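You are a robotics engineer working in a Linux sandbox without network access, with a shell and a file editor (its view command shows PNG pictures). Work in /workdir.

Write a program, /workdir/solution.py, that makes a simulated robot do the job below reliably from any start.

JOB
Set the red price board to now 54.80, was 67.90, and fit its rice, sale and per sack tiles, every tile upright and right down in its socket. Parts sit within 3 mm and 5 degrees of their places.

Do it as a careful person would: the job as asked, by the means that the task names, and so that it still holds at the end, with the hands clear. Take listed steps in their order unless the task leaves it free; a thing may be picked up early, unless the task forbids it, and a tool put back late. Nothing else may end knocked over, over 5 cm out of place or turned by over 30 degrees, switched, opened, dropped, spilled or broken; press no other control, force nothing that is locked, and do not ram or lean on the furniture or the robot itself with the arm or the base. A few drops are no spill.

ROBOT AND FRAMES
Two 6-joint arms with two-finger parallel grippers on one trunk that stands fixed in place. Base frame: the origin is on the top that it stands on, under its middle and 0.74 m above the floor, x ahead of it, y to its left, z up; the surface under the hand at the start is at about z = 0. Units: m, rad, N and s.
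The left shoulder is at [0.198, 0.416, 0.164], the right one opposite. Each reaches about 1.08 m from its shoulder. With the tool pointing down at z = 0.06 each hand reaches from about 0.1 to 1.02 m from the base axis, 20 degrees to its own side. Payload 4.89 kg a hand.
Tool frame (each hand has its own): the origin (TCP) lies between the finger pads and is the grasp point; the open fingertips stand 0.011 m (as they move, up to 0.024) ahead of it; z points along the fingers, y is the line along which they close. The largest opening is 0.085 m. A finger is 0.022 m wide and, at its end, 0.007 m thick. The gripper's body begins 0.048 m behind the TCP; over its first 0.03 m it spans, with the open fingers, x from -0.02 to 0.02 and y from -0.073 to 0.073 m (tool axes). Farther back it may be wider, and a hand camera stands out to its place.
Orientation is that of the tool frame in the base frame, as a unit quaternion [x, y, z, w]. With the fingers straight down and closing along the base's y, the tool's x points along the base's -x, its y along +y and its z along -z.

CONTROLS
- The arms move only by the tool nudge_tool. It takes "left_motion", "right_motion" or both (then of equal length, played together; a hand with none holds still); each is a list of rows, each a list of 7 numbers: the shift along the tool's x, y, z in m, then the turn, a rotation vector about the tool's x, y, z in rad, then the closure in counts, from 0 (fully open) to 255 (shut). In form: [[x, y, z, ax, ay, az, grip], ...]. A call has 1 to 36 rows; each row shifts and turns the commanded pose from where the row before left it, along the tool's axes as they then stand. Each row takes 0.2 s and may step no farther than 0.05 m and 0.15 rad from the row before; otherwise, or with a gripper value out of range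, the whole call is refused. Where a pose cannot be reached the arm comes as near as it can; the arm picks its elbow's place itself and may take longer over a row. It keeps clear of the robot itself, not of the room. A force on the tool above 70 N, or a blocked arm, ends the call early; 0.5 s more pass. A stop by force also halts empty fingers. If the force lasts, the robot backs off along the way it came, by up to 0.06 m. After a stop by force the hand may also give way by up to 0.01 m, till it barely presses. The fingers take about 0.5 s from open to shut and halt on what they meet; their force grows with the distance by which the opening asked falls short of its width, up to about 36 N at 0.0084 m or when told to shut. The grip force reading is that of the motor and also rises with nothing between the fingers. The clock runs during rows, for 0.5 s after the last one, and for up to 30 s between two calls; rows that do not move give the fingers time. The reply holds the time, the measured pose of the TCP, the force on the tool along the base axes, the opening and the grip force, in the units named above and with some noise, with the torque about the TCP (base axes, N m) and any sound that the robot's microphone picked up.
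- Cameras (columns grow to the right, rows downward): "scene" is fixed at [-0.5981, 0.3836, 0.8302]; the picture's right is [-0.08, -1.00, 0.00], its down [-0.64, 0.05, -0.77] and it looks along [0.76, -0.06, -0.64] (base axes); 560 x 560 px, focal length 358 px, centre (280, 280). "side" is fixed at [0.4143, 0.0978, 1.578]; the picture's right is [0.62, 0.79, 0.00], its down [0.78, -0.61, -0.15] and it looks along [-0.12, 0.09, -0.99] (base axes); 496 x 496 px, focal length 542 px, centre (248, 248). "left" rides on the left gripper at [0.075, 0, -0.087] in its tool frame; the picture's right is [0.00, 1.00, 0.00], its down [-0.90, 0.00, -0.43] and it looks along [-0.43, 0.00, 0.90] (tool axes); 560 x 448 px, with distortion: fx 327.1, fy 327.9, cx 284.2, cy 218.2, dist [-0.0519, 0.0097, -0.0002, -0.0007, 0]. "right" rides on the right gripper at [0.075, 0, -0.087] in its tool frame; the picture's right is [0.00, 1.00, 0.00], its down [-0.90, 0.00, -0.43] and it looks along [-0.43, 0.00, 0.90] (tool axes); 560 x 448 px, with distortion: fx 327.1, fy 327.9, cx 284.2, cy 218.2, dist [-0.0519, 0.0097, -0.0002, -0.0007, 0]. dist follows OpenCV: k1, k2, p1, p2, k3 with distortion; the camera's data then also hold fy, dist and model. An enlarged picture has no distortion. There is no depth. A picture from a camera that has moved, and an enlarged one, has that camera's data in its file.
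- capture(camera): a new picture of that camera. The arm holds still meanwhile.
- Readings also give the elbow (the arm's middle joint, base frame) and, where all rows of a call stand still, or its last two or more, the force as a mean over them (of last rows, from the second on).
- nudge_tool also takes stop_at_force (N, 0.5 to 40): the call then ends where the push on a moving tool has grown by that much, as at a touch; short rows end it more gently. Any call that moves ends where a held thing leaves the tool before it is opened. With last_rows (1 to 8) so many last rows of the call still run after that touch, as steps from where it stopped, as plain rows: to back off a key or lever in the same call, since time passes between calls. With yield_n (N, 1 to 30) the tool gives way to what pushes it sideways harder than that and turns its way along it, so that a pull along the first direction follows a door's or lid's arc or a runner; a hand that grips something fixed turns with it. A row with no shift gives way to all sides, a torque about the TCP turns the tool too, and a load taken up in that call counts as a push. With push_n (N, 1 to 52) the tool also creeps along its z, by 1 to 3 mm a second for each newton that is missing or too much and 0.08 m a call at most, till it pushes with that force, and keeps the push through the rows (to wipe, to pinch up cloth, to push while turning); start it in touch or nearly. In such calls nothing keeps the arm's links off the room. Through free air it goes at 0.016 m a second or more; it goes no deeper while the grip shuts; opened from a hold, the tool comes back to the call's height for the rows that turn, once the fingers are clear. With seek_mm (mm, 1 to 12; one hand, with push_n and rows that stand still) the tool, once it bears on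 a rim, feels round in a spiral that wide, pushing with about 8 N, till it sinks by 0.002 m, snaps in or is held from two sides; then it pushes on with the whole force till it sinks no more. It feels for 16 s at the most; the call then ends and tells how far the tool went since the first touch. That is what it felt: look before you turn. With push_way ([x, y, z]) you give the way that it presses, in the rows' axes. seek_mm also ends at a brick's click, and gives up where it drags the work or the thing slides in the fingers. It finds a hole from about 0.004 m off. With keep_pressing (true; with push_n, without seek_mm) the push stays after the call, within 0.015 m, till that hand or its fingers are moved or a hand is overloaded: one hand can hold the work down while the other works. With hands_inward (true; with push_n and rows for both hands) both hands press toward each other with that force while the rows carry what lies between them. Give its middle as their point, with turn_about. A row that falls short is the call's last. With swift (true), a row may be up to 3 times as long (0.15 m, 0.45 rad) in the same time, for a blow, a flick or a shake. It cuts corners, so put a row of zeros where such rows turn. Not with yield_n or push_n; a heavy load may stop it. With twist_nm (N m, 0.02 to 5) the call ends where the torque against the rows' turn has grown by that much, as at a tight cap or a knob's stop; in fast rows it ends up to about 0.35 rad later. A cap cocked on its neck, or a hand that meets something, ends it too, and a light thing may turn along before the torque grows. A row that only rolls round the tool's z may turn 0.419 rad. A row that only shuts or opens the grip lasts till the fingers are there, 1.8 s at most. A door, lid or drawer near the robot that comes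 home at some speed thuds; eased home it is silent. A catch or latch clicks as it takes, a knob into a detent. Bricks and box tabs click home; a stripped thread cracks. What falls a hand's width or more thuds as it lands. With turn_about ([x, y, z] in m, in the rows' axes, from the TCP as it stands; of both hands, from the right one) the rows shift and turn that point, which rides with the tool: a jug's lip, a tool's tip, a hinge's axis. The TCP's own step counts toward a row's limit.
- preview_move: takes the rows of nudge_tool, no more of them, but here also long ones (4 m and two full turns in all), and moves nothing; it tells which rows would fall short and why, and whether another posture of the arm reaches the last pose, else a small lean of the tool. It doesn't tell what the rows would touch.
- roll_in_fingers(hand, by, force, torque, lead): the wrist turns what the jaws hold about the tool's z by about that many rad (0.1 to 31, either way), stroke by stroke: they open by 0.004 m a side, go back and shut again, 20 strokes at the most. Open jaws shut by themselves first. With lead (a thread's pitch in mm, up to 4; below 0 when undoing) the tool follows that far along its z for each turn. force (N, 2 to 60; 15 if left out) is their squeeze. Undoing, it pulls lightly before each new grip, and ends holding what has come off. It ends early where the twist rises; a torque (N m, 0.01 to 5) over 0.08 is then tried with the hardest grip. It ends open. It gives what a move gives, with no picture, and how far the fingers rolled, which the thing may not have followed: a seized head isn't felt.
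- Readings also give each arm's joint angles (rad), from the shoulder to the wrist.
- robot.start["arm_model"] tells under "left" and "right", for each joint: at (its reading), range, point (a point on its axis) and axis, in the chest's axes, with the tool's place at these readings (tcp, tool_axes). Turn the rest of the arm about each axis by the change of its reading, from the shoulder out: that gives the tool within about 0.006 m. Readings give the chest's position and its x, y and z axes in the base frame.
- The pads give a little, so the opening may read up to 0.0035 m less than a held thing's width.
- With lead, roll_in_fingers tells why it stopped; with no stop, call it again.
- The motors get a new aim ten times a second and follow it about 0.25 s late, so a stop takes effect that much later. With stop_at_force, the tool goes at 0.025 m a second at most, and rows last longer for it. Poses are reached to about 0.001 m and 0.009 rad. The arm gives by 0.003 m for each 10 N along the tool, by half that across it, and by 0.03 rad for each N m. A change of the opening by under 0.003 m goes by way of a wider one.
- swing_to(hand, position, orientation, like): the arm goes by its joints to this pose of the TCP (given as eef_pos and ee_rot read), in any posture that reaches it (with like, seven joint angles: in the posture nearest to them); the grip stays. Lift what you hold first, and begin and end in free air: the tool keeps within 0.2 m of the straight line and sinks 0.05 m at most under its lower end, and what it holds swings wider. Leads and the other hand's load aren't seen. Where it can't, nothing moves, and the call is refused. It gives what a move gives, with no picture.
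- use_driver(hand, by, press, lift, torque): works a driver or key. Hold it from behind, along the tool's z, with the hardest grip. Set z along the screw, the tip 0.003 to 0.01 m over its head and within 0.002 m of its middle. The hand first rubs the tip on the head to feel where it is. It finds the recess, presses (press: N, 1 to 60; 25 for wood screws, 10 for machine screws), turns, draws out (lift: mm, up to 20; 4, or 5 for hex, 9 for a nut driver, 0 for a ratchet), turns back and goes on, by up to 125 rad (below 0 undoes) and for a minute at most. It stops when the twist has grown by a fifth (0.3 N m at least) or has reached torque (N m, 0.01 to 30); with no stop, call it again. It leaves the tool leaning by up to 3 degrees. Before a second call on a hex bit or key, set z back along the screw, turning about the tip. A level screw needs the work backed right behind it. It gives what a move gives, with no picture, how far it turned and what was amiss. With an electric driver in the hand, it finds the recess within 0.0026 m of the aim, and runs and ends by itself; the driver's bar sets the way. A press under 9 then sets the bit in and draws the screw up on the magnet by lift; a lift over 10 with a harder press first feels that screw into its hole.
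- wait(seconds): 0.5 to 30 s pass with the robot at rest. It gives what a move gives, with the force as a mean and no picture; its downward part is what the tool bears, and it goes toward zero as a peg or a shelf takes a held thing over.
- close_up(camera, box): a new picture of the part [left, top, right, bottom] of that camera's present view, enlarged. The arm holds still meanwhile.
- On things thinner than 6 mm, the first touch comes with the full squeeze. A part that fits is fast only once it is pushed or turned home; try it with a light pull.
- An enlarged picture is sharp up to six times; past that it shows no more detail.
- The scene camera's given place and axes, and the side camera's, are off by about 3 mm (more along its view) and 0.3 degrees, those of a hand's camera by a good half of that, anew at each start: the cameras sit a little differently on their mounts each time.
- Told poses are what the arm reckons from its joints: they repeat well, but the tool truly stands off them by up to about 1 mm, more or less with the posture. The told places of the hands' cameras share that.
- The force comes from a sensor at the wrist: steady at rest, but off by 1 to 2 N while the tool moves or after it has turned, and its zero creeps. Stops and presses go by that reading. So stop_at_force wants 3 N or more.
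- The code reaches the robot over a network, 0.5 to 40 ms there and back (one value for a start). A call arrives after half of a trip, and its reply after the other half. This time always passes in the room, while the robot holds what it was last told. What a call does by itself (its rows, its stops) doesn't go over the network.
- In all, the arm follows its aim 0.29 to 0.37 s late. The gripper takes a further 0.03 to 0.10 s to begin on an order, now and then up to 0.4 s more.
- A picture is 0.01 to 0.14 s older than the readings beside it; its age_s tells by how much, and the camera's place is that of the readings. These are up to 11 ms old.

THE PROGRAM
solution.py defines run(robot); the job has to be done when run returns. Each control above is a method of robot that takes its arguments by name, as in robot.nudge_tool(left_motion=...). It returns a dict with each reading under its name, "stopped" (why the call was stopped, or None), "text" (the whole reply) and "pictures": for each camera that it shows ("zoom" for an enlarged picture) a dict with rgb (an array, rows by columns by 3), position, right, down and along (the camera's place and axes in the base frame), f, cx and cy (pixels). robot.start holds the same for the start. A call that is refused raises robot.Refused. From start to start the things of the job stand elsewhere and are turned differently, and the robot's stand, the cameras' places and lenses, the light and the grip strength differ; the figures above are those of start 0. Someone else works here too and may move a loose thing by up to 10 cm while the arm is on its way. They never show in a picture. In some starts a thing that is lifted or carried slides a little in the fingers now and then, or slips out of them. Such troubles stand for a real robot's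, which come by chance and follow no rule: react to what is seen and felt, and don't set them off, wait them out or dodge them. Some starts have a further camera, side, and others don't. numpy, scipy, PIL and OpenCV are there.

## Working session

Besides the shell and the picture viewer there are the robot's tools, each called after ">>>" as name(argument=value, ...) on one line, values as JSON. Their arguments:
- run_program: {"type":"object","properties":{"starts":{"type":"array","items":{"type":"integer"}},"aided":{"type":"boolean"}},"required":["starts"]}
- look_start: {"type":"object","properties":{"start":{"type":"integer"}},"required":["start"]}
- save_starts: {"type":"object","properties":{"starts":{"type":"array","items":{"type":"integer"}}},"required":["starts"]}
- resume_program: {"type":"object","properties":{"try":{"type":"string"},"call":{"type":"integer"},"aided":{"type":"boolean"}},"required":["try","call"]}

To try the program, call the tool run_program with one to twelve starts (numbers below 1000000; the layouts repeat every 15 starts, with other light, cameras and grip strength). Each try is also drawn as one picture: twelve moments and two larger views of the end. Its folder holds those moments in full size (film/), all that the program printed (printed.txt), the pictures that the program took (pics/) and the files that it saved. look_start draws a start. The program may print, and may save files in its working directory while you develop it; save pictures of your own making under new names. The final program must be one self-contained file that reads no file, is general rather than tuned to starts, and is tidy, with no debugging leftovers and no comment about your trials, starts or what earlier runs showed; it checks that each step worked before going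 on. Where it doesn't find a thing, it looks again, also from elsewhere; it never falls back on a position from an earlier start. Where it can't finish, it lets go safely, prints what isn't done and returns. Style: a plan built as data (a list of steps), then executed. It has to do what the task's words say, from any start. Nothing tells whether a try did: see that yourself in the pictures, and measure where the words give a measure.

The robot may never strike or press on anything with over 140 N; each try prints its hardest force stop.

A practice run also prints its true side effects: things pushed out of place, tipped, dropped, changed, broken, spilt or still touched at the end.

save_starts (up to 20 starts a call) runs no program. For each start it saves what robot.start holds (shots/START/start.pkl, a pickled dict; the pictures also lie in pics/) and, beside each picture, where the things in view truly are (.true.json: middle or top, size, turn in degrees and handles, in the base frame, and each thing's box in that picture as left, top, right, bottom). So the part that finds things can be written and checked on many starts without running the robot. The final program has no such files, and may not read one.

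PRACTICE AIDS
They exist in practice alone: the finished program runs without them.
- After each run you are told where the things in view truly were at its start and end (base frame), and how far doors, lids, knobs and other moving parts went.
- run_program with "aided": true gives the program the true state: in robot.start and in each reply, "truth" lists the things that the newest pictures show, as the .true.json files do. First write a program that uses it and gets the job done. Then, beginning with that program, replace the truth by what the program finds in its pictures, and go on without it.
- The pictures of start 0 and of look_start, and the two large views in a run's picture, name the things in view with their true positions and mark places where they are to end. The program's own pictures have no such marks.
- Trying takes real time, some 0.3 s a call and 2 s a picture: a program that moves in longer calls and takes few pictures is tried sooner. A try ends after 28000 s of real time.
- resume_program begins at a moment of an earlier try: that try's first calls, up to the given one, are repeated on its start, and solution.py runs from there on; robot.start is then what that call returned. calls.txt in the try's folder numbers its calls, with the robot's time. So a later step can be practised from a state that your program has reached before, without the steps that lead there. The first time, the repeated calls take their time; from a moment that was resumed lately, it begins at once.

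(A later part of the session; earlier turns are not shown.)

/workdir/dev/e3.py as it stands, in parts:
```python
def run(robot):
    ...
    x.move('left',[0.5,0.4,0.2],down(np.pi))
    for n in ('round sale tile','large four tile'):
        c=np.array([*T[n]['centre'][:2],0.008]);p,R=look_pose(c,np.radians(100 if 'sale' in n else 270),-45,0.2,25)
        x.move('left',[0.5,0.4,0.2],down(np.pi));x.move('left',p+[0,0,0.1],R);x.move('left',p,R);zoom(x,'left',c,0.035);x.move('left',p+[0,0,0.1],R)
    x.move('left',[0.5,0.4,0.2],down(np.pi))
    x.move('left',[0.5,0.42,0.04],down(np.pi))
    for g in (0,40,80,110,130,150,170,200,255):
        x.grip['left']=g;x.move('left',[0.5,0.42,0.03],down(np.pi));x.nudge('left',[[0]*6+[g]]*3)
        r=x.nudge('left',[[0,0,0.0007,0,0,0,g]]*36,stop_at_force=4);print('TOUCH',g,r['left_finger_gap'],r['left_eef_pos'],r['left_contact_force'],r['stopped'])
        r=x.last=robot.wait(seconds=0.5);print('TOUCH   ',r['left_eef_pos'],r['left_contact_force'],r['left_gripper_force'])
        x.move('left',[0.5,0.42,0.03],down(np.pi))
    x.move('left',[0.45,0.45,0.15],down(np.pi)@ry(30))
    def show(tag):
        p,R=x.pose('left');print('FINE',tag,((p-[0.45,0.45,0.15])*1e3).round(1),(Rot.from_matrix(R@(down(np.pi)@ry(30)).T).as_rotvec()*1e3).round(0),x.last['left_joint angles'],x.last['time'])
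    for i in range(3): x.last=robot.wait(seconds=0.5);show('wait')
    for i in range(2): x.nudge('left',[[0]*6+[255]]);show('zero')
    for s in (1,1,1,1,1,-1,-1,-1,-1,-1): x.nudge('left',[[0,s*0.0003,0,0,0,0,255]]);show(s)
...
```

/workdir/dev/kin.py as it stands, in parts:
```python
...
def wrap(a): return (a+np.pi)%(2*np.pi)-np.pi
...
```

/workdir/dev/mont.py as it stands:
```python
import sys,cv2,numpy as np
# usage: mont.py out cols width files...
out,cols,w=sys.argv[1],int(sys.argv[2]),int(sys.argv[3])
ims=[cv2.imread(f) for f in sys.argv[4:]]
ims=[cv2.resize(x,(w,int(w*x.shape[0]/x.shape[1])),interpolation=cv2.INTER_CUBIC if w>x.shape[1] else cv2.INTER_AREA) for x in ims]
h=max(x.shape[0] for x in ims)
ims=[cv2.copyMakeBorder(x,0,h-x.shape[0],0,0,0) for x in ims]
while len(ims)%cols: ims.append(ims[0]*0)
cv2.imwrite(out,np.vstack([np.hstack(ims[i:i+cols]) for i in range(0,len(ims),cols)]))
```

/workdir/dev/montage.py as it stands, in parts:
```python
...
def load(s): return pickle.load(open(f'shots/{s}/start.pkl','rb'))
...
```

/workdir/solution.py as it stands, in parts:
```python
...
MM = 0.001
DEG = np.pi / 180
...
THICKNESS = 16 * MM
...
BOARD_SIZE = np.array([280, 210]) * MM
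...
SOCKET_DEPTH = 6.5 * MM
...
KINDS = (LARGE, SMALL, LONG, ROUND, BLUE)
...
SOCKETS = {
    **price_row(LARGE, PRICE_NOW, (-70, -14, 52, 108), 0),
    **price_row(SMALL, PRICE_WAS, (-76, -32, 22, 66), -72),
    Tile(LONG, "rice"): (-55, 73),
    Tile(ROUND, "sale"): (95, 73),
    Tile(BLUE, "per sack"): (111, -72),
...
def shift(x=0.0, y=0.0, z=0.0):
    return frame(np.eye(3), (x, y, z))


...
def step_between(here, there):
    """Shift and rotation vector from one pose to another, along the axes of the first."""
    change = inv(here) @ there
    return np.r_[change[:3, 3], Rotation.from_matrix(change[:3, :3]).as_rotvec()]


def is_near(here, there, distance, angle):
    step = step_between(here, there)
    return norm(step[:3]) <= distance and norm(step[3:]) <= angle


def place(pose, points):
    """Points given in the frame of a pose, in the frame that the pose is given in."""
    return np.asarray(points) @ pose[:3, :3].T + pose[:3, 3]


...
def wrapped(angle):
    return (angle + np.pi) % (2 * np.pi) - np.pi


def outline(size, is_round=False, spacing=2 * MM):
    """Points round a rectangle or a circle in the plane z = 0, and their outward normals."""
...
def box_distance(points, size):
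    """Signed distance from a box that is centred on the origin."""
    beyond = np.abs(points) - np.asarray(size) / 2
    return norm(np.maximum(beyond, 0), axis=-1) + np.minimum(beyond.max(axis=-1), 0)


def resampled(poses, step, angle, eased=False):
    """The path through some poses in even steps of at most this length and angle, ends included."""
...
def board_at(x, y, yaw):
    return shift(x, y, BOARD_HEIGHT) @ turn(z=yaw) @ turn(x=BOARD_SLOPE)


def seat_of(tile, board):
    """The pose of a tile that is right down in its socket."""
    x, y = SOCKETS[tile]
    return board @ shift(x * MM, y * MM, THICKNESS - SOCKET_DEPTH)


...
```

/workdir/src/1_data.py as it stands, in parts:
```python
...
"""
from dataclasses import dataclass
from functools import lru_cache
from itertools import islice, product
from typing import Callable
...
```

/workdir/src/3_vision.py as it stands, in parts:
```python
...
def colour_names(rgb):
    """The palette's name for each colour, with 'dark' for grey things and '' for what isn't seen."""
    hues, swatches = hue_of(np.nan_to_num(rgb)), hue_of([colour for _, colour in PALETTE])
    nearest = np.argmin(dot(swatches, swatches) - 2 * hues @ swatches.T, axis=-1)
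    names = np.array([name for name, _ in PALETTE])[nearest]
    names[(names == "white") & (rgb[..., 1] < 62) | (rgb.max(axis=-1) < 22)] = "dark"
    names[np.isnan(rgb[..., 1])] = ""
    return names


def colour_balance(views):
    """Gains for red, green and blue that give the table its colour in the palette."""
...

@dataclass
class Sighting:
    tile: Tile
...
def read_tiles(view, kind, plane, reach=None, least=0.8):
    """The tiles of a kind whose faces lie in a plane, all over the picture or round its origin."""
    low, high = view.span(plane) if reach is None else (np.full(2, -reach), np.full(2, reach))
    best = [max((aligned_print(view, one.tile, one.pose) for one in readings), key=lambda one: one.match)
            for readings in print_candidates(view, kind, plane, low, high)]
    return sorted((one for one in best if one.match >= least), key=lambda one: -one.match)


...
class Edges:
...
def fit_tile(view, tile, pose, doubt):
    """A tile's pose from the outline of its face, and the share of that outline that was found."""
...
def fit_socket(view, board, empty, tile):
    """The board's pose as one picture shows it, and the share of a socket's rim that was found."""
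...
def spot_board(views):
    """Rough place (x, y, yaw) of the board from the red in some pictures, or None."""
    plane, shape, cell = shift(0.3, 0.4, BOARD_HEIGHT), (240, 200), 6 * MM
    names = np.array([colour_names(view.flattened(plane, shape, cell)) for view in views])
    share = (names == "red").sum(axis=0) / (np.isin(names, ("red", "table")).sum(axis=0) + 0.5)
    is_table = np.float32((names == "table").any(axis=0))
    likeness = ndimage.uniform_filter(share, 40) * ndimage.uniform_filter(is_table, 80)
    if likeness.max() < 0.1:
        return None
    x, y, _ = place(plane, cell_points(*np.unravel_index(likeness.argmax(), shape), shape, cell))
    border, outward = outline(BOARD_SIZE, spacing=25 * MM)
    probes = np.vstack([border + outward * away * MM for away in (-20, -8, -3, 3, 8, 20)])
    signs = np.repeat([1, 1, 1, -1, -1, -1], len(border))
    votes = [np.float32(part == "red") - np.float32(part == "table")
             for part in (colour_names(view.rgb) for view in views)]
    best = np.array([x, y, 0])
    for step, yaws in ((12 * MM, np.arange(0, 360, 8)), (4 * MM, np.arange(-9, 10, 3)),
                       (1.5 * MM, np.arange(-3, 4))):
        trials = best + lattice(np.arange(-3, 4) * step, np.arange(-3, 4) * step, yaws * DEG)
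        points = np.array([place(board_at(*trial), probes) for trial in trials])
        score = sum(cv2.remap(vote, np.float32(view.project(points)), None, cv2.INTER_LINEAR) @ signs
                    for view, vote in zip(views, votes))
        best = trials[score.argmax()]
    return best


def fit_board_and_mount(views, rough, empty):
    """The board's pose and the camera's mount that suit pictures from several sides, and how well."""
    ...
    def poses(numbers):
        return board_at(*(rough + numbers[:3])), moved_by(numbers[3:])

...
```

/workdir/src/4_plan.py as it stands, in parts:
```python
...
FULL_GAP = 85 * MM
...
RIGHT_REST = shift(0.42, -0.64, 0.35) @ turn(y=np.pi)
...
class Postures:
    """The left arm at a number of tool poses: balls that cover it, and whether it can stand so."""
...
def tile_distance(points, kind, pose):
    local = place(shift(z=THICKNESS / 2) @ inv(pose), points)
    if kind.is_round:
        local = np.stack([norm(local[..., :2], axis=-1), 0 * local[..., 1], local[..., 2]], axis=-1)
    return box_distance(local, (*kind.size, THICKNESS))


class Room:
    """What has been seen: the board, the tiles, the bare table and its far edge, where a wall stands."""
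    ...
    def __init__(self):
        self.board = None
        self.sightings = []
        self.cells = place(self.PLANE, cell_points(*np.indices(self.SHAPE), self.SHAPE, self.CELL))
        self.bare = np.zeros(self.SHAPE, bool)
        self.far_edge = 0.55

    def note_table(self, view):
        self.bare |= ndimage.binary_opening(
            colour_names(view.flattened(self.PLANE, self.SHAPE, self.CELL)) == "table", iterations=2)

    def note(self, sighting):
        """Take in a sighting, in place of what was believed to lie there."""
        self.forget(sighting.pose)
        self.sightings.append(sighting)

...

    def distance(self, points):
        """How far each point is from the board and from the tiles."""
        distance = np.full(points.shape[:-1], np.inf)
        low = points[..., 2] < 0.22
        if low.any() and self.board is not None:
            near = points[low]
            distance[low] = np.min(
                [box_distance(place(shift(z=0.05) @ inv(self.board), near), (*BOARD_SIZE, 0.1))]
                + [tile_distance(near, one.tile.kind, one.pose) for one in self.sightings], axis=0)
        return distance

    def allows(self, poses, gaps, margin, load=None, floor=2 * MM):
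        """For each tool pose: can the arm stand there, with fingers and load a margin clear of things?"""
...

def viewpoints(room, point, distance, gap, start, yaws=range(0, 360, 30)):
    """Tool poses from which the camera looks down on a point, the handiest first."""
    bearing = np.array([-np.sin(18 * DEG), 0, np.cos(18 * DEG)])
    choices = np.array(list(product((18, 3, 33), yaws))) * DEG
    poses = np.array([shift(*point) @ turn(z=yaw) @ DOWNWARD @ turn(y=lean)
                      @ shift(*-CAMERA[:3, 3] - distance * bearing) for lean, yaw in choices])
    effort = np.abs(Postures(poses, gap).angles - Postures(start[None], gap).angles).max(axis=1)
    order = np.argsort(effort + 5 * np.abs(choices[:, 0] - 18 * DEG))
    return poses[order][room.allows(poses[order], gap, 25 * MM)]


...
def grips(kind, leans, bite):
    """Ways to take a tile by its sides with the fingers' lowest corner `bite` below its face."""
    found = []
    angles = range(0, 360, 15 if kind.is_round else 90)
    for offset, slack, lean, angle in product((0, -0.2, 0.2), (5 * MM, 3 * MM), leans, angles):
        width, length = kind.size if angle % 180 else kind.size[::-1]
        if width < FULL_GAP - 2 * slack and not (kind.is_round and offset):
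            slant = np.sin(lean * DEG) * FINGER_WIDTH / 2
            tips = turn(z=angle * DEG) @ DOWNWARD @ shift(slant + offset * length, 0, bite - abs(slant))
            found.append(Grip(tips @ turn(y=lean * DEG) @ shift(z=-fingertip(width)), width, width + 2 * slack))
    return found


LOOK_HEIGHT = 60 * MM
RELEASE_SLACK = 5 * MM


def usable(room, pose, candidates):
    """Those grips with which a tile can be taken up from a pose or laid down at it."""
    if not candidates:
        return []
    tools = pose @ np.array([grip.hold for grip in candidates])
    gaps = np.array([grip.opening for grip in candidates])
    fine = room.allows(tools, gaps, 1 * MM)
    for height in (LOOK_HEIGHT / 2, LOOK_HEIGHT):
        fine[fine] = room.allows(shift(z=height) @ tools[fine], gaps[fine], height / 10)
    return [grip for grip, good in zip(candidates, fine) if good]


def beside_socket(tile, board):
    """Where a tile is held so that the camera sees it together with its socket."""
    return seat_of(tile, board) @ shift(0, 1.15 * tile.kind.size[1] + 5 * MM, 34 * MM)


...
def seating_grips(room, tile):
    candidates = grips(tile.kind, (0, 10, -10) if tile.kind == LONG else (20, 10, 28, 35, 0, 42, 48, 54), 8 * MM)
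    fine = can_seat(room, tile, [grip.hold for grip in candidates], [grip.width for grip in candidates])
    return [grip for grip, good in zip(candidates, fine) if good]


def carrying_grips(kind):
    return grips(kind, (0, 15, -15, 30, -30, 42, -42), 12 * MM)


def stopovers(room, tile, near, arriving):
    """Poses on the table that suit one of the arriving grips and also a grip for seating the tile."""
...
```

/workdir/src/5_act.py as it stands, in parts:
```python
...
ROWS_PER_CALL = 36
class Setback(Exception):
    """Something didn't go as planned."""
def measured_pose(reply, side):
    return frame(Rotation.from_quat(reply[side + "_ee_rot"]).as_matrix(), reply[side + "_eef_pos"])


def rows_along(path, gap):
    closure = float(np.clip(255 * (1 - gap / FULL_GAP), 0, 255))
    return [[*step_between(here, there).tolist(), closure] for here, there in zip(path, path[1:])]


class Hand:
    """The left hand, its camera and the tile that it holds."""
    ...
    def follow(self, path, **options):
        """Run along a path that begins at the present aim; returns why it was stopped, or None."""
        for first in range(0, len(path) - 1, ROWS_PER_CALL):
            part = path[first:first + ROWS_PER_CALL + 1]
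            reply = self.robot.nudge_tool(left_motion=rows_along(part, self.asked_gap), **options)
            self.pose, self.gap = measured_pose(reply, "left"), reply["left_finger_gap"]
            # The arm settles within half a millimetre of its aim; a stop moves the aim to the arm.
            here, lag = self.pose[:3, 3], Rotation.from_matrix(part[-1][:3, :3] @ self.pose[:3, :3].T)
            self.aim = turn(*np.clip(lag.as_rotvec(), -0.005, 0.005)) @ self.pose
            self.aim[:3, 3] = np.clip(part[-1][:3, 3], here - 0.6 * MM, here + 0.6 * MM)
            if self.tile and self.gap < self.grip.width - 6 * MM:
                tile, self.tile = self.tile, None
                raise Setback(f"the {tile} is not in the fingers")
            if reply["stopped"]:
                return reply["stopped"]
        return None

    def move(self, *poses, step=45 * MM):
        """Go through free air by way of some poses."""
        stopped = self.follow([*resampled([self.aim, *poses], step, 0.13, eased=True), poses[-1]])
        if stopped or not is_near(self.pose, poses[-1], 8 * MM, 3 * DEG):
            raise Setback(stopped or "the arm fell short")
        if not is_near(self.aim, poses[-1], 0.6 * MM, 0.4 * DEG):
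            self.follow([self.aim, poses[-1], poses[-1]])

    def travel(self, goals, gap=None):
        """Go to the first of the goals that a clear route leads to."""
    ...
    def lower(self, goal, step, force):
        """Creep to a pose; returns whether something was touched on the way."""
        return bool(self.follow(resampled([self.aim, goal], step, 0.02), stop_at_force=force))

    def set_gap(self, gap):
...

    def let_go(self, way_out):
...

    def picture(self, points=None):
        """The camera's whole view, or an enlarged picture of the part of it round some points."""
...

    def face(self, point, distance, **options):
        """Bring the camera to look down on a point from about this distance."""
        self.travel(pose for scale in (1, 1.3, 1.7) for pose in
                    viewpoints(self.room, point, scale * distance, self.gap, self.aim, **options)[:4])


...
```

View /workdir/view/b.png

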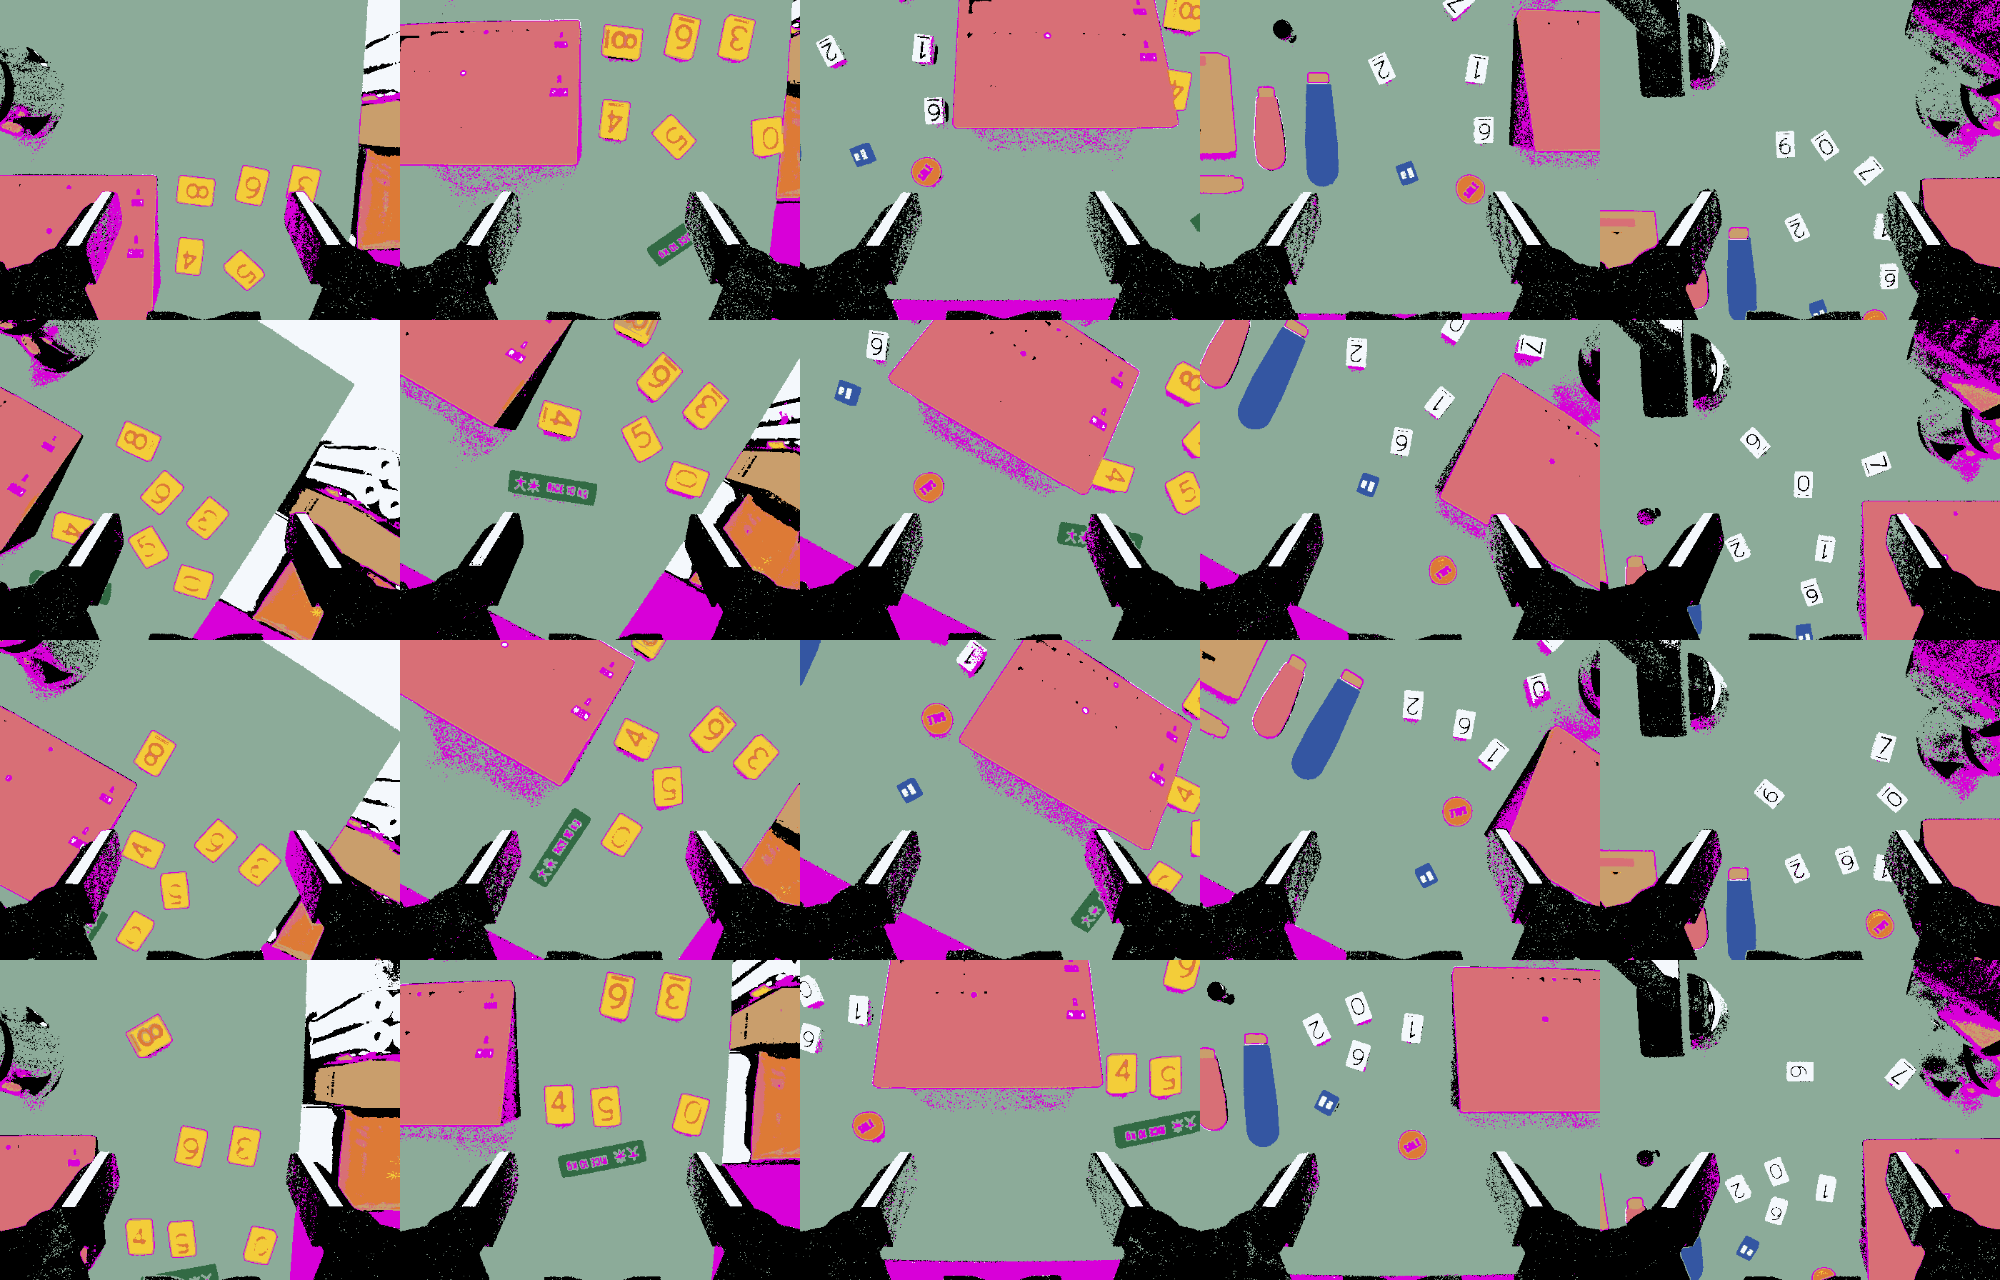

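```bash
cd /workdir && python - <<'EOF'
def sub(f,a,b):
    s=open(f).read();assert s.count(a)==1,(f,a,s.count(a));open(f,'w').write(s.replace(a,b))
sub('src/3_vision.py','''    names[(names == "white") & (rgb[..., 1] < 62) | (rgb.max(axis=-1) < 22)] = "dark"
''','''    darkest = np.select([names == "white", names == "table"], [62, 45], 22)
    names[rgb.max(axis=-1) < darkest] = "dark"
''')
sub('src/3_vision.py','''@dataclass
class Edges''','''def tiles_in(view, board):
    """All tiles in a picture that lie face up on the table or on the board."""
    def is_over_board(pose):
        eye, point = place(inv(board), [view.pose[:3, 3], pose[:3, 3]])
        hit = eye + (point - eye) * (eye[2] - THICKNESS / 2) / (eye[2] - point[2])
        return box_distance(hit[:2], BOARD_SIZE) < 0

    levels = ((shift(z=THICKNESS), False), (board @ shift(z=THICKNESS - SOCKET_DEPTH / 2), True))
    return [one for (plane, on_board), kind in product(levels, KINDS) for one in read_tiles(view, kind, plane)
            if is_over_board(one.pose) == on_board]


@dataclass
class Edges''')
f='src/4_plan.py';s=open(f).read()
a=s.index('    def note(self, sighting)');b=s.index('    def distance(self')
s=s[:a]+'''    def note(self, tile, pose):
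        """Take in where a tile is, in place of whatever was believed to lie there."""
        self.tiles = {other: old for other, old in self.tiles.items() if norm((old - pose)[:3, 3]) > 12 * MM}
        self.tiles[tile] = pose

'''+s[b:]
open(f,'w').write(s)
sub(f,'self.sightings = []','self.tiles = {}')
sub(f,'[tile_distance(near, one.tile.kind, one.pose) for one in self.sightings]','[tile_distance(near, tile.kind, pose) for tile, pose in self.tiles.items()]')
sub(f,'''== "table", iterations=2)
''','''== "table", iterations=2)
        self.far_edge = self.cells[0, self.bare.sum(axis=0) > 30, 0].max(initial=self.far_edge)
''')
sub(f,'self.far_edge = 0.55','self.far_edge = 0.6')
sub(f,'def viewpoints(room, point, distance, gap, start, yaws=range(0, 360, 30)):\n    """Tool poses from which the camera looks down on a point, the handiest first."""','def viewpoints(room, point, distance, gap, side):\n    """Tool poses from which the camera looks down on a point, first those with it on this side."""')
sub(f,'product((18, 3, 33), yaws)','product((18, 3, 33), range(0, 360, 30))')
sub(f,'''    effort = np.abs(Postures(poses, gap).angles - Postures(start[None], gap).angles).max(axis=1)
    order = np.argsort(effort + 5 * np.abs(choices[:, 0] - 18 * DEG))''','''    order = np.argsort(np.abs(wrapped(choices[:, 1] - side)) + 3 * np.abs(choices[:, 0] - 18 * DEG))''')
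sub(f,'product((0, -0.2, 0.2), (5','product((0, -0.2, 0.2, -0.35, 0.35), (5')
sub(f,'(0, 15, -15, 30, -30, 42, -42)','(0, 15, -15, 30, -30, 42, 52, -42)')
sub(f,'''LOOK_HEIGHT = 60 * MM
RELEASE_SLACK = 5 * MM
''','''RELEASE_SLACK = 5 * MM


def way_out(tool):
    """From a grip: the pose just above the tile, and the one farther back from which it is looked at."""
    above = shift(z=24 * MM) @ tool
    return above, shift(z=8 * MM) @ above @ shift(z=-35 * MM)
''')
sub(f,'''    for height in (LOOK_HEIGHT / 2, LOOK_HEIGHT):
        fine[fine] = room.allows(shift(z=height) @ tools[fine], gaps[fine], height / 10)''','''    for poses, margin in zip(way_out(tools), (2 * MM, 6 * MM)):
        fine[fine] = room.allows(poses[fine], gaps[fine], margin)''')
f='src/5_act.py';s=open(f).read()
s=s[:s.index('    def face(self')]+'''    def face(self, point, distance, side):
        """Bring the camera to look down on a point from about this distance."""
        self.travel((pose for scale in (1, 1.3, 1.7) for pose in
                     viewpoints(self.room, point, scale * distance, FULL_GAP, side)[:4]), FULL_GAP)
'''
open(f,'w').write(s)
EOF
cat > src/6_job.py <<'EOF'


# ---------------------------------------------------------------------------------------------------
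# The steps of the job
# ---------------------------------------------------------------------------------------------------

SURVEY_POINTS = ((0.13, 0.76, 0), (0.45, 0.78, 0), (0.42, 0.44, 0), (0.45, 0.12, 0), (0.14, 0.16, 0))
LOOKING_SIDES = (180 * DEG, 240 * DEG, 120 * DEG)

# How far a tile may be off the pose that its print suggests: lying on the table, and anywhere else.
DOUBT_FLAT = np.array([3 * MM, 3 * MM, 0.02 * MM, 0.02 * DEG, 0.02 * DEG, 3 * DEG])
DOUBT_FREE = np.array([3 * MM, 3 * MM, 3 * MM, 4 * DEG, 4 * DEG, 3 * DEG])


def surroundings(pose, radius):
    return place(pose, outline((2 * radius, 2 * radius), is_round=True, spacing=radius / 3)[0])


class Job:
    def __init__(self, robot):
        self.robot, self.room = robot, Room()
        self.hand = Hand(robot, self.room)
        self.sides = cycle(LOOKING_SIDES)
        self.last_seen = {}
        self.seated = set()
        self.failed_grips = set()

    def rest_right_arm(self):
        here = measured_pose(self.robot.wait(seconds=0.5), "right")
        path = resampled([here, RIGHT_REST], 45 * MM, 0.13, eased=True)[:ROWS_PER_CALL + 1]
        reply = self.robot.nudge_tool(right_motion=rows_along(path, FULL_GAP))
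        if not is_near(measured_pose(reply, "right"), RIGHT_REST, 20 * MM, 10 * DEG):
            raise Setback("the right arm didn't get to its resting place")

    def survey(self):
        hand, room, side, views = self.hand, self.room, next(self.sides), []
        for point in SURVEY_POINTS:
            hand.face(point, 0.38, side)
            views.append(hand.picture())
        gains = colour_balance(views)
        hand.balance = hand.balance * gains
        for view in views:
            view.rgb *= gains
            room.note_table(view)
        rough = spot_board(views)
        if rough is None:
            raise Setback("the board is not in sight")
        room.board = board_at(*rough)
        self.measure_board(rough)
        for view in views:
            view.pose = view.told @ hand.mount
        for one in sorted((one for view in views for one in tiles_in(view, room.board)), key=lambda one: one.match):
            room.note(one.tile, one.pose)
        DEBUG("survey", room.far_edge, len(room.tiles))

    def empty_sockets(self):
        return [tile for tile in SOCKETS if tile not in self.seated]

    def measure_board(self, rough):
        views = []
        for side in (270 * DEG, 180 * DEG, 120 * DEG):
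            self.hand.face(self.room.board[:3, 3], 0.32, side)
            views.append(self.hand.picture(surroundings(self.room.board, 0.16)))
        board, mount, quality = fit_board_and_mount(views, rough, self.empty_sockets())
        DEBUG("board", board[:3, 3] / MM, step_between(np.eye(4), mount) / MM, quality)
        if quality < 0.35:
            raise Setback("the sockets of the board can't be made out")
        self.room.board, self.hand.mount = board, mount

    def look(self, points=None):
        view = self.hand.picture(points)
        for one in tiles_in(view, self.room.board):
            if one.tile not in self.seated:
                self.room.note(one.tile, one.pose)
        return view

    def find(self, tile):
        if tile not in self.room.tiles:
            side = next(self.sides)
            for point in (*self.last_seen.get(tile, ()), *SURVEY_POINTS):
                self.hand.face((*point[:2], 0), 0.36, side)
                self.look()
                if tile in self.room.tiles:
                    break
            else:
                raise Setback(f"the {tile} is not in sight")
        return self.room.tiles[tile]

    def examine(self, tile):
        """Measure a tile closely from where the hand is."""
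        expected = self.room.tiles.pop(tile)
        self.last_seen[tile] = [expected[:3, 3]]
        view = self.look(surroundings(expected, max(tile.kind.size) / 2 + 45 * MM))
        if tile not in self.room.tiles:
            raise Setback(f"the {tile} is no longer where it was")
        pose = self.room.tiles[tile]
        fitted, share = fit_tile(view, tile, pose, DOUBT_FLAT if pose[2, 2] > 0.999 else DOUBT_FREE)
        DEBUG("examine", tile, expected, pose, fitted, share)
        if share > 0.35:
            self.room.tiles[tile] = fitted
        return self.room.tiles[tile]

    def choose_grip(self, tile, pose):
        """A grip for a tile, and the pose to lay it down at if it can't be seated with that grip."""
        def untried(candidates):
            return usable(self.room, pose, [grip for grip in candidates if (tile, grip) not in self.failed_grips])

        for grip in untried(seating_grips(self.room, tile)):
            return grip, None
        for grip, stopover in stopovers(self.room, tile, pose[:3, 3], untried(carrying_grips(tile.kind))[:12]):
            return grip, stopover
        raise Setback(f"there is no way to grip the {tile}")

    def pick(self, tile, grip):
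        hand = self.hand
        hand.travel([way_out(self.room.tiles[tile] @ grip.hold)[1]], grip.opening)
        expected = self.room.tiles[tile]
        pose = self.examine(tile)
        if not (is_near(expected, pose, 12 * MM, 15 * DEG) and usable(self.room, pose, [grip])):
            raise Setback(f"the {tile} lies otherwise than it did")
        above, back = way_out(pose @ grip.hold)
        self.failed_grips.add((tile, grip))
        hand.move(above, step=25 * MM)
        if hand.lower(pose @ grip.hold, 3 * MM, 6):
            hand.move(above, back)
            raise Setback(f"the fingers met something beside the {tile}")
        hand.set_gap(grip.width - 12 * MM)
        DEBUG("gap", (hand.gap - grip.width) / MM)
        if not -4.5 * MM < hand.gap - grip.width < 2 * MM:
            hand.set_gap(grip.opening)
            hand.move(above, back)
            raise Setback(f"the fingers didn't close on the {tile}")
        self.failed_grips.discard((tile, grip))
        del self.room.tiles[tile]
        hand.tile, hand.grip = tile, grip
        hand.move(above, back, step=20 * MM)

    def lay_down(self, pose):
        hand, tile = self.hand, self.hand.tile
        tool = pose @ hand.grip.hold
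        above, back = way_out(tool)
        hand.travel([back])
        hand.move(above, step=25 * MM)
        hand.lower(shift(z=-1 * MM) @ tool, 2 * MM, 5)
        self.room.note(tile, pose)
        hand.let_go(above, back)

    def measure_in_hand(self, view):
        """Take the tile's pose in the fingers from a picture."""
        hand = self.hand
        expected = hand.pose @ inv(hand.grip.hold)
        readings = [one for one in read_tiles(view, hand.tile.kind, expected, 30 * MM, 0.6) if one.tile == hand.tile]
        if not readings:
            raise Setback(f"the {hand.tile} can't be made out in the fingers")
        pose, share = fit_tile(view, hand.tile, readings[0].pose, DOUBT_FREE)
        DEBUG("inhand", hand.tile, expected, readings[0].pose, pose, share, readings[0].match)
        if share < 0.3:
            raise Setback(f"the {hand.tile} can't be measured in the fingers")
        hand.grip = replace(hand.grip, hold=inv(pose) @ hand.pose)

    def seat(self):
        hand, room, tile = self.hand, self.room, self.hand.tile
        beside = beside_socket(tile, room.board)
        hand.travel([beside @ hand.grip.hold])
        rim = outline(np.add(tile.kind.size, 30 * MM))[0]
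        view = hand.picture(np.vstack([place(beside, rim), place(seat_of(tile, room.board), rim)]))
        self.measure_in_hand(view)
        board, share = fit_socket(view, room.board, self.empty_sockets(), tile)
        DEBUG("socket", seat_of(tile, room.board), seat_of(tile, board), share)
        if share < 0.35:
            raise Setback(f"the socket of the {tile} can't be made out")
        room.board, hold = board, hand.grip.hold
        seat = seat_of(tile, board)
        above = seat @ shift(z=34 * MM) @ hold
        hand.move(above, seat @ shift(z=18 * MM) @ hold, step=20 * MM)
        stopped = hand.lower(seat @ shift(z=-5 * MM) @ hold, 1.2 * MM, 7)
        DEBUG("lowered", seat, hand.pose @ inv(hold), stopped)
        if step_between(seat, hand.pose @ inv(hold))[2] > 3.5 * MM:
            hand.move(above)
            raise Setback(f"the {tile} didn't go down into its socket")
        room.note(tile, seat)
        hand.let_go(above)
        self.check_seat(tile)

    def check_seat(self, tile):
        self.seated.discard(tile)
        if not is_near(self.examine(tile), seat_of(tile, self.room.board), 3.5 * MM, 6 * DEG):
            raise Setback(f"the {tile} doesn't sit in its socket")
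        self.room.note(tile, seat_of(tile, self.room.board))
        self.seated.add(tile)

    def fit(self, tile):
        if self.hand.tile:
            for _, pose in islice(stopovers(self.room, self.hand.tile, self.hand.pose[:3, 3], [self.hand.grip]), 1):
                self.lay_down(pose)
        for _ in range(4):
            grip, stopover = self.choose_grip(tile, self.find(tile))
            DEBUG("grip", tile, grip, stopover is not None)
            self.pick(tile, grip)
            if stopover is None:
                return self.seat()
            self.lay_down(stopover)
        raise Setback(f"the {tile} found no grip for its socket")

    def withdraw(self):
        self.hand.face(self.room.board[:3, 3], 0.32, LOOKING_SIDES[0])
        self.hand.picture(surroundings(self.room.board, 0.15))


@dataclass(frozen=True)
class Step:
    aim: str
    action: Callable
    arguments: tuple = ()
    tries: int = 3


PLAN = [
    Step("rest the right arm", Job.rest_right_arm),
    Step("find the board and the tiles", Job.survey),
    *(Step(f"fit the {tile}", Job.fit, (tile,), tries=4) for tile in SOCKETS),
    Step("take the hand away", Job.withdraw),
]


def run(robot):
    job = Job(robot)
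    for step in PLAN:
        for _ in range(step.tries):
            try:
                step.action(job, *step.arguments)
                break
            except (Setback, robot.Refused) as trouble:
                print(f"{step.aim}: {trouble}")
        else:
            print(f"Not done: {step.aim}")
EOF
cat > dev/wrap.py <<'EOF'


# ---- development wrapper ----
import builtins as _b, pickle as _p, traceback as _tb
np.set_printoptions(linewidth=200,suppress=True,precision=1)
_log=open('log.txt','w');_st={'n':0,'t':0};_out=[];_calls=[]
def DEBUG(*a):
    ref=None;o=[]
    for x in a:
        if isinstance(x,np.ndarray) and x.shape==(4,4):
            if ref is None: ref=x;o.append(f"@{(x[:3,3]*1e3).round(1)}/{np.degrees(np.arctan2(x[1,0],x[0,0])):.0f}/{np.degrees(np.arccos(min(1,x[2,2]))):.0f}")
            else: o.append(str(step_between(ref,x)*np.repeat([1e3,1/DEG],3)))
        elif isinstance(x,Grip):
            R=x.hold[:3,:3];o.append(f"G({np.degrees(np.arctan2(R[0,1],-R[1,1]))%360:.0f},{np.degrees(np.arctan2(R[2,0],-R[2,2])):.0f},{(x.opening-x.width)*500:.0f})")
        elif isinstance(x,(float,np.floating)): o.append(f"{x:.2f}")
        else: o.append(str(x))
    _b.print(f"[{_st['n']} {_st['t']:.0f}s]",*o,file=_log,flush=True)
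def print(*a): DEBUG('>>>',*a);_out.append(f"[{_st['n']}] "+' '.join(map(str,a))[:170])
class _Spy:
    def __init__(s,r): s._r=r;s.start=r.start;s.Refused=r.Refused
    def __getattr__(s,n):
        def call(**k):
            r=getattr(s._r,n)(**k);_st['n']+=1;_st['t']=r.get('time',_st['t'])
            _calls.append((n,k,{a:b for a,b in r.items() if a!='pictures'}))
            extra=[l for l in r['text'].split('\n') if 'sound' in l.lower() or 'heard' in l.lower()]
            if r.get('stopped') or extra: DEBUG('   ~',n,r.get('stopped'),r.get('left_contact_force'),extra)
            elif n=='nudge_tool' and norm(r['left_contact_force'])>5: DEBUG('   ~force',r['left_contact_force'])
            return r
        return call
_run=run
def run(robot):
    try: _run(_Spy(robot))
    finally:
        _p.dump(_calls,open('calls.pkl','wb'));_b.print('\n'.join(_out)[-1500:])
EOF
cat src/*.py dev/wrap.py > solution.py; python -c "import ast;ast.parse(open('solution.py').read())"
```

```text
(no output)
```

>>> run_program(starts=[1], aided=true)

```text
start 1: the program crashed; ended at 0 s after 0 calls; force stops 0; side effects: none; picture: runs/009_start1/film.png
truly, at the start (base frame, m): large five tile middle [0.425, 0.63, 0.009], turned -64.0 degrees; large four tile middle [0.33, 0.632, 0.009], turned -62.0 degrees; large eight tile middle [0.229, 0.6, 0.009], turned 141.0 degrees; large zero tile middle [0.311, 0.795, 0.009], turned 177.0 degrees; small six tile middle [0.232, 0.144, 0.009], turned -81.0 degrees; small seven tile middle [0.14, 0.295, 0.009], turned -50.0 degrees; small nine tile middle [0.1, 0.145, 0.009], turned -145.0 degrees; small zero tile middle [0.049, 0.239, 0.009], turned 143.0 degrees; rice name tile middle [0.525, 0.732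, 0.008], turned -70.0 degrees; per sack tile middle [0.354, 0.152, 0.008], turned -44.0 degrees; round sale tile middle [0.434, 0.178, 0.008], turned -180.0 degrees; long tongue middle [0.37, -0.045, 0.006], turned -90.0 degrees; small two tile middle [0.275, 0.055, 0.009], turned -65.0 degrees; short tongue middle [0.365, -0.13, 0.006], turned -90.0 degrees; small one tile middle [0.275, 0.2, 0.009], turned -98.0 degrees; clamp knob middle [0.22, -0.09, 0.014], turned -90.0 degrees
truly, at the end (base frame, m): large five tile middle [0.425, 0.63, 0.009], turned -64.0 degrees; large four tile middle [0.33, 0.632, 0.009], turned -62.0 degrees; large eight tile middle [0.229, 0.6, 0.009], turned 141.0 degrees; large zero tile middle [0.311, 0.795, 0.009], turned 177.0 degrees; small six tile middle [0.232, 0.144, 0.009], turned -81.0 degrees; small seven tile middle [0.14, 0.295, 0.009], turned -50.0 degrees; small nine tile middle [0.1, 0.145, 0.009], turned -145.0 degrees; small zero tile middle [0.049, 0.239, 0.009], turned 143.0 degrees; rice name tile middle [0.525, 0.732, 0.008], turned -70.0 degrees; per sack tile middle [0.354, 0.152, 0.008], turned -44.0 degrees; round sale tile middle [0.434, 0.178, 0.008], turned -180.0 degrees; long tongue middle [0.37, -0.045, 0.006], turned -90.0 degrees; small two tile middle [0.275, 0.055, 0.009], turned -65.0 degrees; short tongue middle [0.365, -0.13, 0.006], turned -90.0 degrees; small one tile middle [0.275, 0.2, 0.009], turned -98.0 degrees; clamp knob middle [0.22, -0.09, 0.014], turned -90.0 degrees

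Traceback (most recent call last):
  File "solution.py", line 1319, in run
    try: _run(_Spy(robot))
         ~~~~^^^^^^^^^^^^^
  File "solution.py", line 1278, in run
    job = Job(robot)
  File "solution.py", line 1074, in __init__
    self.sides = cycle(LOOKING_SIDES)
                 ^^^^^
NameError: name 'cycle' is not defined
```

```bash
cd /workdir && sed -i 's/^from itertools import islice, product/from itertools import cycle, islice, product/; s/^from dataclasses import dataclass/from dataclasses import dataclass, replace/' src/1_data.py && cat > dev/build.sh <<'EOF'
#!/bin/bash
cd /workdir; cat src/*.py dev/wrap.py > solution.py
python - <<'E'
import ast,builtins,symtable
src=open('solution.py').read();top=symtable.symtable(src,'s','exec');defined={s.get_name() for s in top.get_symbols() if s.is_assigned() or s.is_imported()}|set(dir(builtins));used=set()
def walk(t):
    for s in t.get_symbols():
        if s.is_referenced() and (s.is_global() or t is top): used.add(s.get_name())
    for c in t.get_children(): walk(c)
walk(top);print('undefined',used-defined,'unused',{n for n in defined-used-set(dir(builtins))})
E
EOF
chmod +x dev/build.sh; dev/build.sh
```

```text
undefined set() unused {'BOARD_FOOT', '_tb', 'RELIEF'}
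```

>>> run_program(starts=[1], aided=true)

```text
start 1: the program crashed; ended at 69 s after 33 calls; force stops 0; side effects: price large five is still touched; picture: runs/010_start1/film.png
truly, at the start (base frame, m): large five tile middle [0.425, 0.63, 0.009], turned -64.0 degrees; large four tile middle [0.33, 0.632, 0.009], turned -62.0 degrees; large eight tile middle [0.229, 0.6, 0.009], turned 141.0 degrees; large zero tile middle [0.311, 0.795, 0.009], turned 177.0 degrees; small six tile middle [0.232, 0.144, 0.009], turned -81.0 degrees; small seven tile middle [0.14, 0.295, 0.009], turned -50.0 degrees; small nine tile middle [0.1, 0.145, 0.009], turned -145.0 degrees; small zero tile middle [0.049, 0.239, 0.009], turned 143.0 degrees; rice name tile middle [0.525, 0.732, 0.008], turned -70.0 degrees; per sack tile middle [0.354, 0.152, 0.008], turned -44.0 degrees; round sale tile middle [0.434, 0.178, 0.008], turned -180.0 degrees; long tongue middle [0.37, -0.045, 0.006], turned -90.0 degrees; small two tile middle [0.275, 0.055, 0.009], turned -65.0 degrees; short tongue middle [0.365, -0.13, 0.006], turned -90.0 degrees; small one tile middle [0.275, 0.2, 0.009], turned -98.0 degrees; clamp knob middle [0.22, -0.09, 0.014], turned -90.0 degrees
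truly, at the end (base frame, m): large five tile middle [0.133, 0.569, 0.009], turned -40.0 degrees; large four tile middle [0.33, 0.632, 0.009], turned -62.0 degrees; large eight tile middle [0.229, 0.6, 0.009], turned 141.0 degrees; large zero tile middle [0.311, 0.795, 0.009], turned 177.0 degrees; small six tile middle [0.232, 0.144, 0.009], turned -81.0 degrees; small seven tile middle [0.14, 0.295, 0.009], turned -50.0 degrees; small nine tile middle [0.1, 0.145, 0.009], turned -145.0 degrees; small zero tile middle [0.049, 0.239, 0.009], turned 143.0 degrees; rice name tile middle [0.525, 0.732, 0.008], turned -70.0 degrees; per sack tile middle [0.354, 0.152, 0.008], turned -44.0 degrees; round sale tile middle [0.434, 0.178, 0.008], turned -180.0 degrees; large six tile middle [0.21, 0.695, 0.009], turned -102.0 degrees; large three tile middle [0.21, 0.78, 0.009], turned -100.0 degrees; price board middle [0.292, 0.4, 0.047], turned -90.0 degrees; small one tile middle [0.275, 0.2, 0.009], turned -98.0 degrees
[30] fit the large '5' tile: the large '5' tile didn't go down into its socket
Traceback (most recent call last):
  File "solution.py", line 1319, in run
    try: _run(_Spy(robot))
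         ~~~~^^^^^^^^^^^^^
  File "solution.py", line 1282, in run
    step.action(job, *step.arguments)
    ~~~~~~~~~~~^^^^^^^^^^^^^^^^^^^^^^
  File "solution.py", line 1246, in fit
    self.lay_down(pose)
    ~~~~~~~~~~~~~^^^^^^
  File "solution.py", line 1197, in lay_down
    hand.let_go(above, back)
    ~~~~~~~~~~~^^^^^^^^^^^^^
TypeError: Hand.let_go() takes 2 positional arguments but 3 were given
```

```bash
cd /workdir && cut -c1-230 runs/010_start1/log.txt
```

```text
[19 33s] board [290.  400.4  58. ] [ 0.6  0.  -2.7 -3.4  1.9 -0.8] 0.96
[19 33s] survey 0.70 14
[19 33s] grip large '5' tile G(270,20,5) False
[21 42s] examine large '5' tile @[424.5 628.4  16. ]/-65/0 [-0.7  0.6  0.   0.   0.  -0.1] [-0.6  0.5  0.   0.  -0.   0.2] 1.00
[24 48s] gap 0.00
[27 53s] inhand large '5' tile @[341.  469.8 122.7]/-90/20 [-0.1 -0.8  0.  -0.  -0.  -0.3] [ 0.1 -1.7  1.3  0.2  0.   0.4] 0.76 0.87
[27 53s] socket @[286.9 470.4  66.9]/-90/20 [ 0.9 -0.4  0.1 -0.1  0.2 -0. ] 0.92
[29 59s]    ~ nudge_tool stopped in row 12 (left hand): the force on the tool changed by as much as was asked; the commanded pose now lies on the row's line, as far along as the tool got [-1.2, 0.2, 0.0] []
[29 59s] lowered @[286.5 469.5  66.9]/-90/20 [-0.3  0.1  7.5 -0.1  0.1 -0.2] True
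[30 60s] >>> fit the large '5' tile: the large '5' tile didn't go down into its socket
[33 69s]    ~ nudge_tool stopped in row 13 (left hand): the force on the tool changed by as much as was asked; the commanded pose now lies on the row's line, as far along as the tool got [-0.2, 0.1, 0.4] []
```

```bash
cd /workdir && ls runs/010_start1/pics | grep png | tr '\n' ' '; python dev/mont.py view/a.png 3 660 $(ls runs/010_start1/pics/*zoom.png | tail -5); python - <<'EOF'
import pickle
C=pickle.load(open('runs/010_start1/calls.pkl','rb'))
for i in (20,21,22,23,24,25,26,27,28,29,32):
    n,k,r=C[i];print(i+1,n,len(k.get('left_motion',[])),r.get('time'),r.get('left_eef_pos'),r.get('left_contact_force'),r.get('left_finger_gap'),r.get('left_gripper_force'))
print(C[28][2]['text']);print(C[26][2]['text'])
EOF
```

```text
000_left.png 000_right.png 000_scene.png 000_side.png 005_left.png 008_left.png 010_left.png 014_left.png 016_left.png 019_zoom.png 021_zoom.png 024_zoom.png 027_zoom.png 035_zoom.png 21 close_up 0 None None None None None
22 nudge_tool 6 44.1 [0.4286, 0.6311, 0.0567] [1.2, 0.5, -0.4] 0.0504 0.2
23 nudge_tool 9 46.6 [0.4284, 0.6309, 0.0335] [-0.4, -0.2, 0.1] 0.0504 0.2
24 nudge_tool 3 48.1 [0.4284, 0.6309, 0.0336] [-0.3, -0.3, 0.8] 0.04 31.1
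25 nudge_tool 8 50.4 [0.4391, 0.6354, 0.0975] [-0.2, -0.2, -0.3] 0.04 30.8
26 nudge_tool 10 53.1 [0.3389, 0.4698, 0.1396] [0.2, -0.5, 1.1] 0.04 30.3
27 close_up 0 None None None None None
28 nudge_tool 9 55.8 [0.2808, 0.4696, 0.0996] [-0.8, -0.5, 0.7] 0.04 30.5
29 nudge_tool 20 58.7 [0.284, 0.4698, 0.0903] [-1.2, 0.2, 0.0] 0.04 30.8
30 nudge_tool 5 60.4 [0.2746, 0.4696, 0.1161] [0.5, -0.7, -0.5] 0.04 30.5
33 nudge_tool 13 68.9 [0.1357, 0.5722, 0.0333] [-0.2, 0.1, 0.4] 0.04 30.9
time: 58.7
left_eef_pos: [0.284, 0.4698, 0.0903]
left_ee_rot: [0.005, 1.0, 0.004, -0.003]
left_contact_force: [-1.2, 0.2, 0.0]
left_torque: [0.0, 0.05, 0.01]
left_finger_gap: 0.04
left_gripper_force: 30.8
left_joint angles: [-0.831, -0.689, 0.0, 2.681, 1.991, 1.58, -0.84]
left_elbow: [-0.1171, 0.2162, 0.492]
right_eef_pos: [0.4194, -0.6392, 0.3494]
right_ee_rot: [0.0, 1.0, 0.0, 0.0]
right_contact_force: [-0.2, -0.7, 0.5]
right_torque: [0.09, -0.04, -0.01]
right_finger_gap: 0.0853
right_gripper_force: 0.0
right_joint angles: [-0.873, -0.22, 0.0, 1.758, 1.538, 1.571, -0.873]
right_elbow: [0.006, -0.3441, 0.5788]
left joints allow a turn about the tool's z of: [2.094, -3.84]
chest position: [-0.0, -0.0001, 0.1641]
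chest axes: [[1.0, 0.0, 0.0], [0.0, 1.0, 0.0], [0.0, 0.0, 1.0]]
stopped in row 12 (left hand): the force on the tool changed by as much as was asked; the commanded pose now lies on the row's line, as far along as the tool got
1.21 times; it has an f, cx and cy of its own
```

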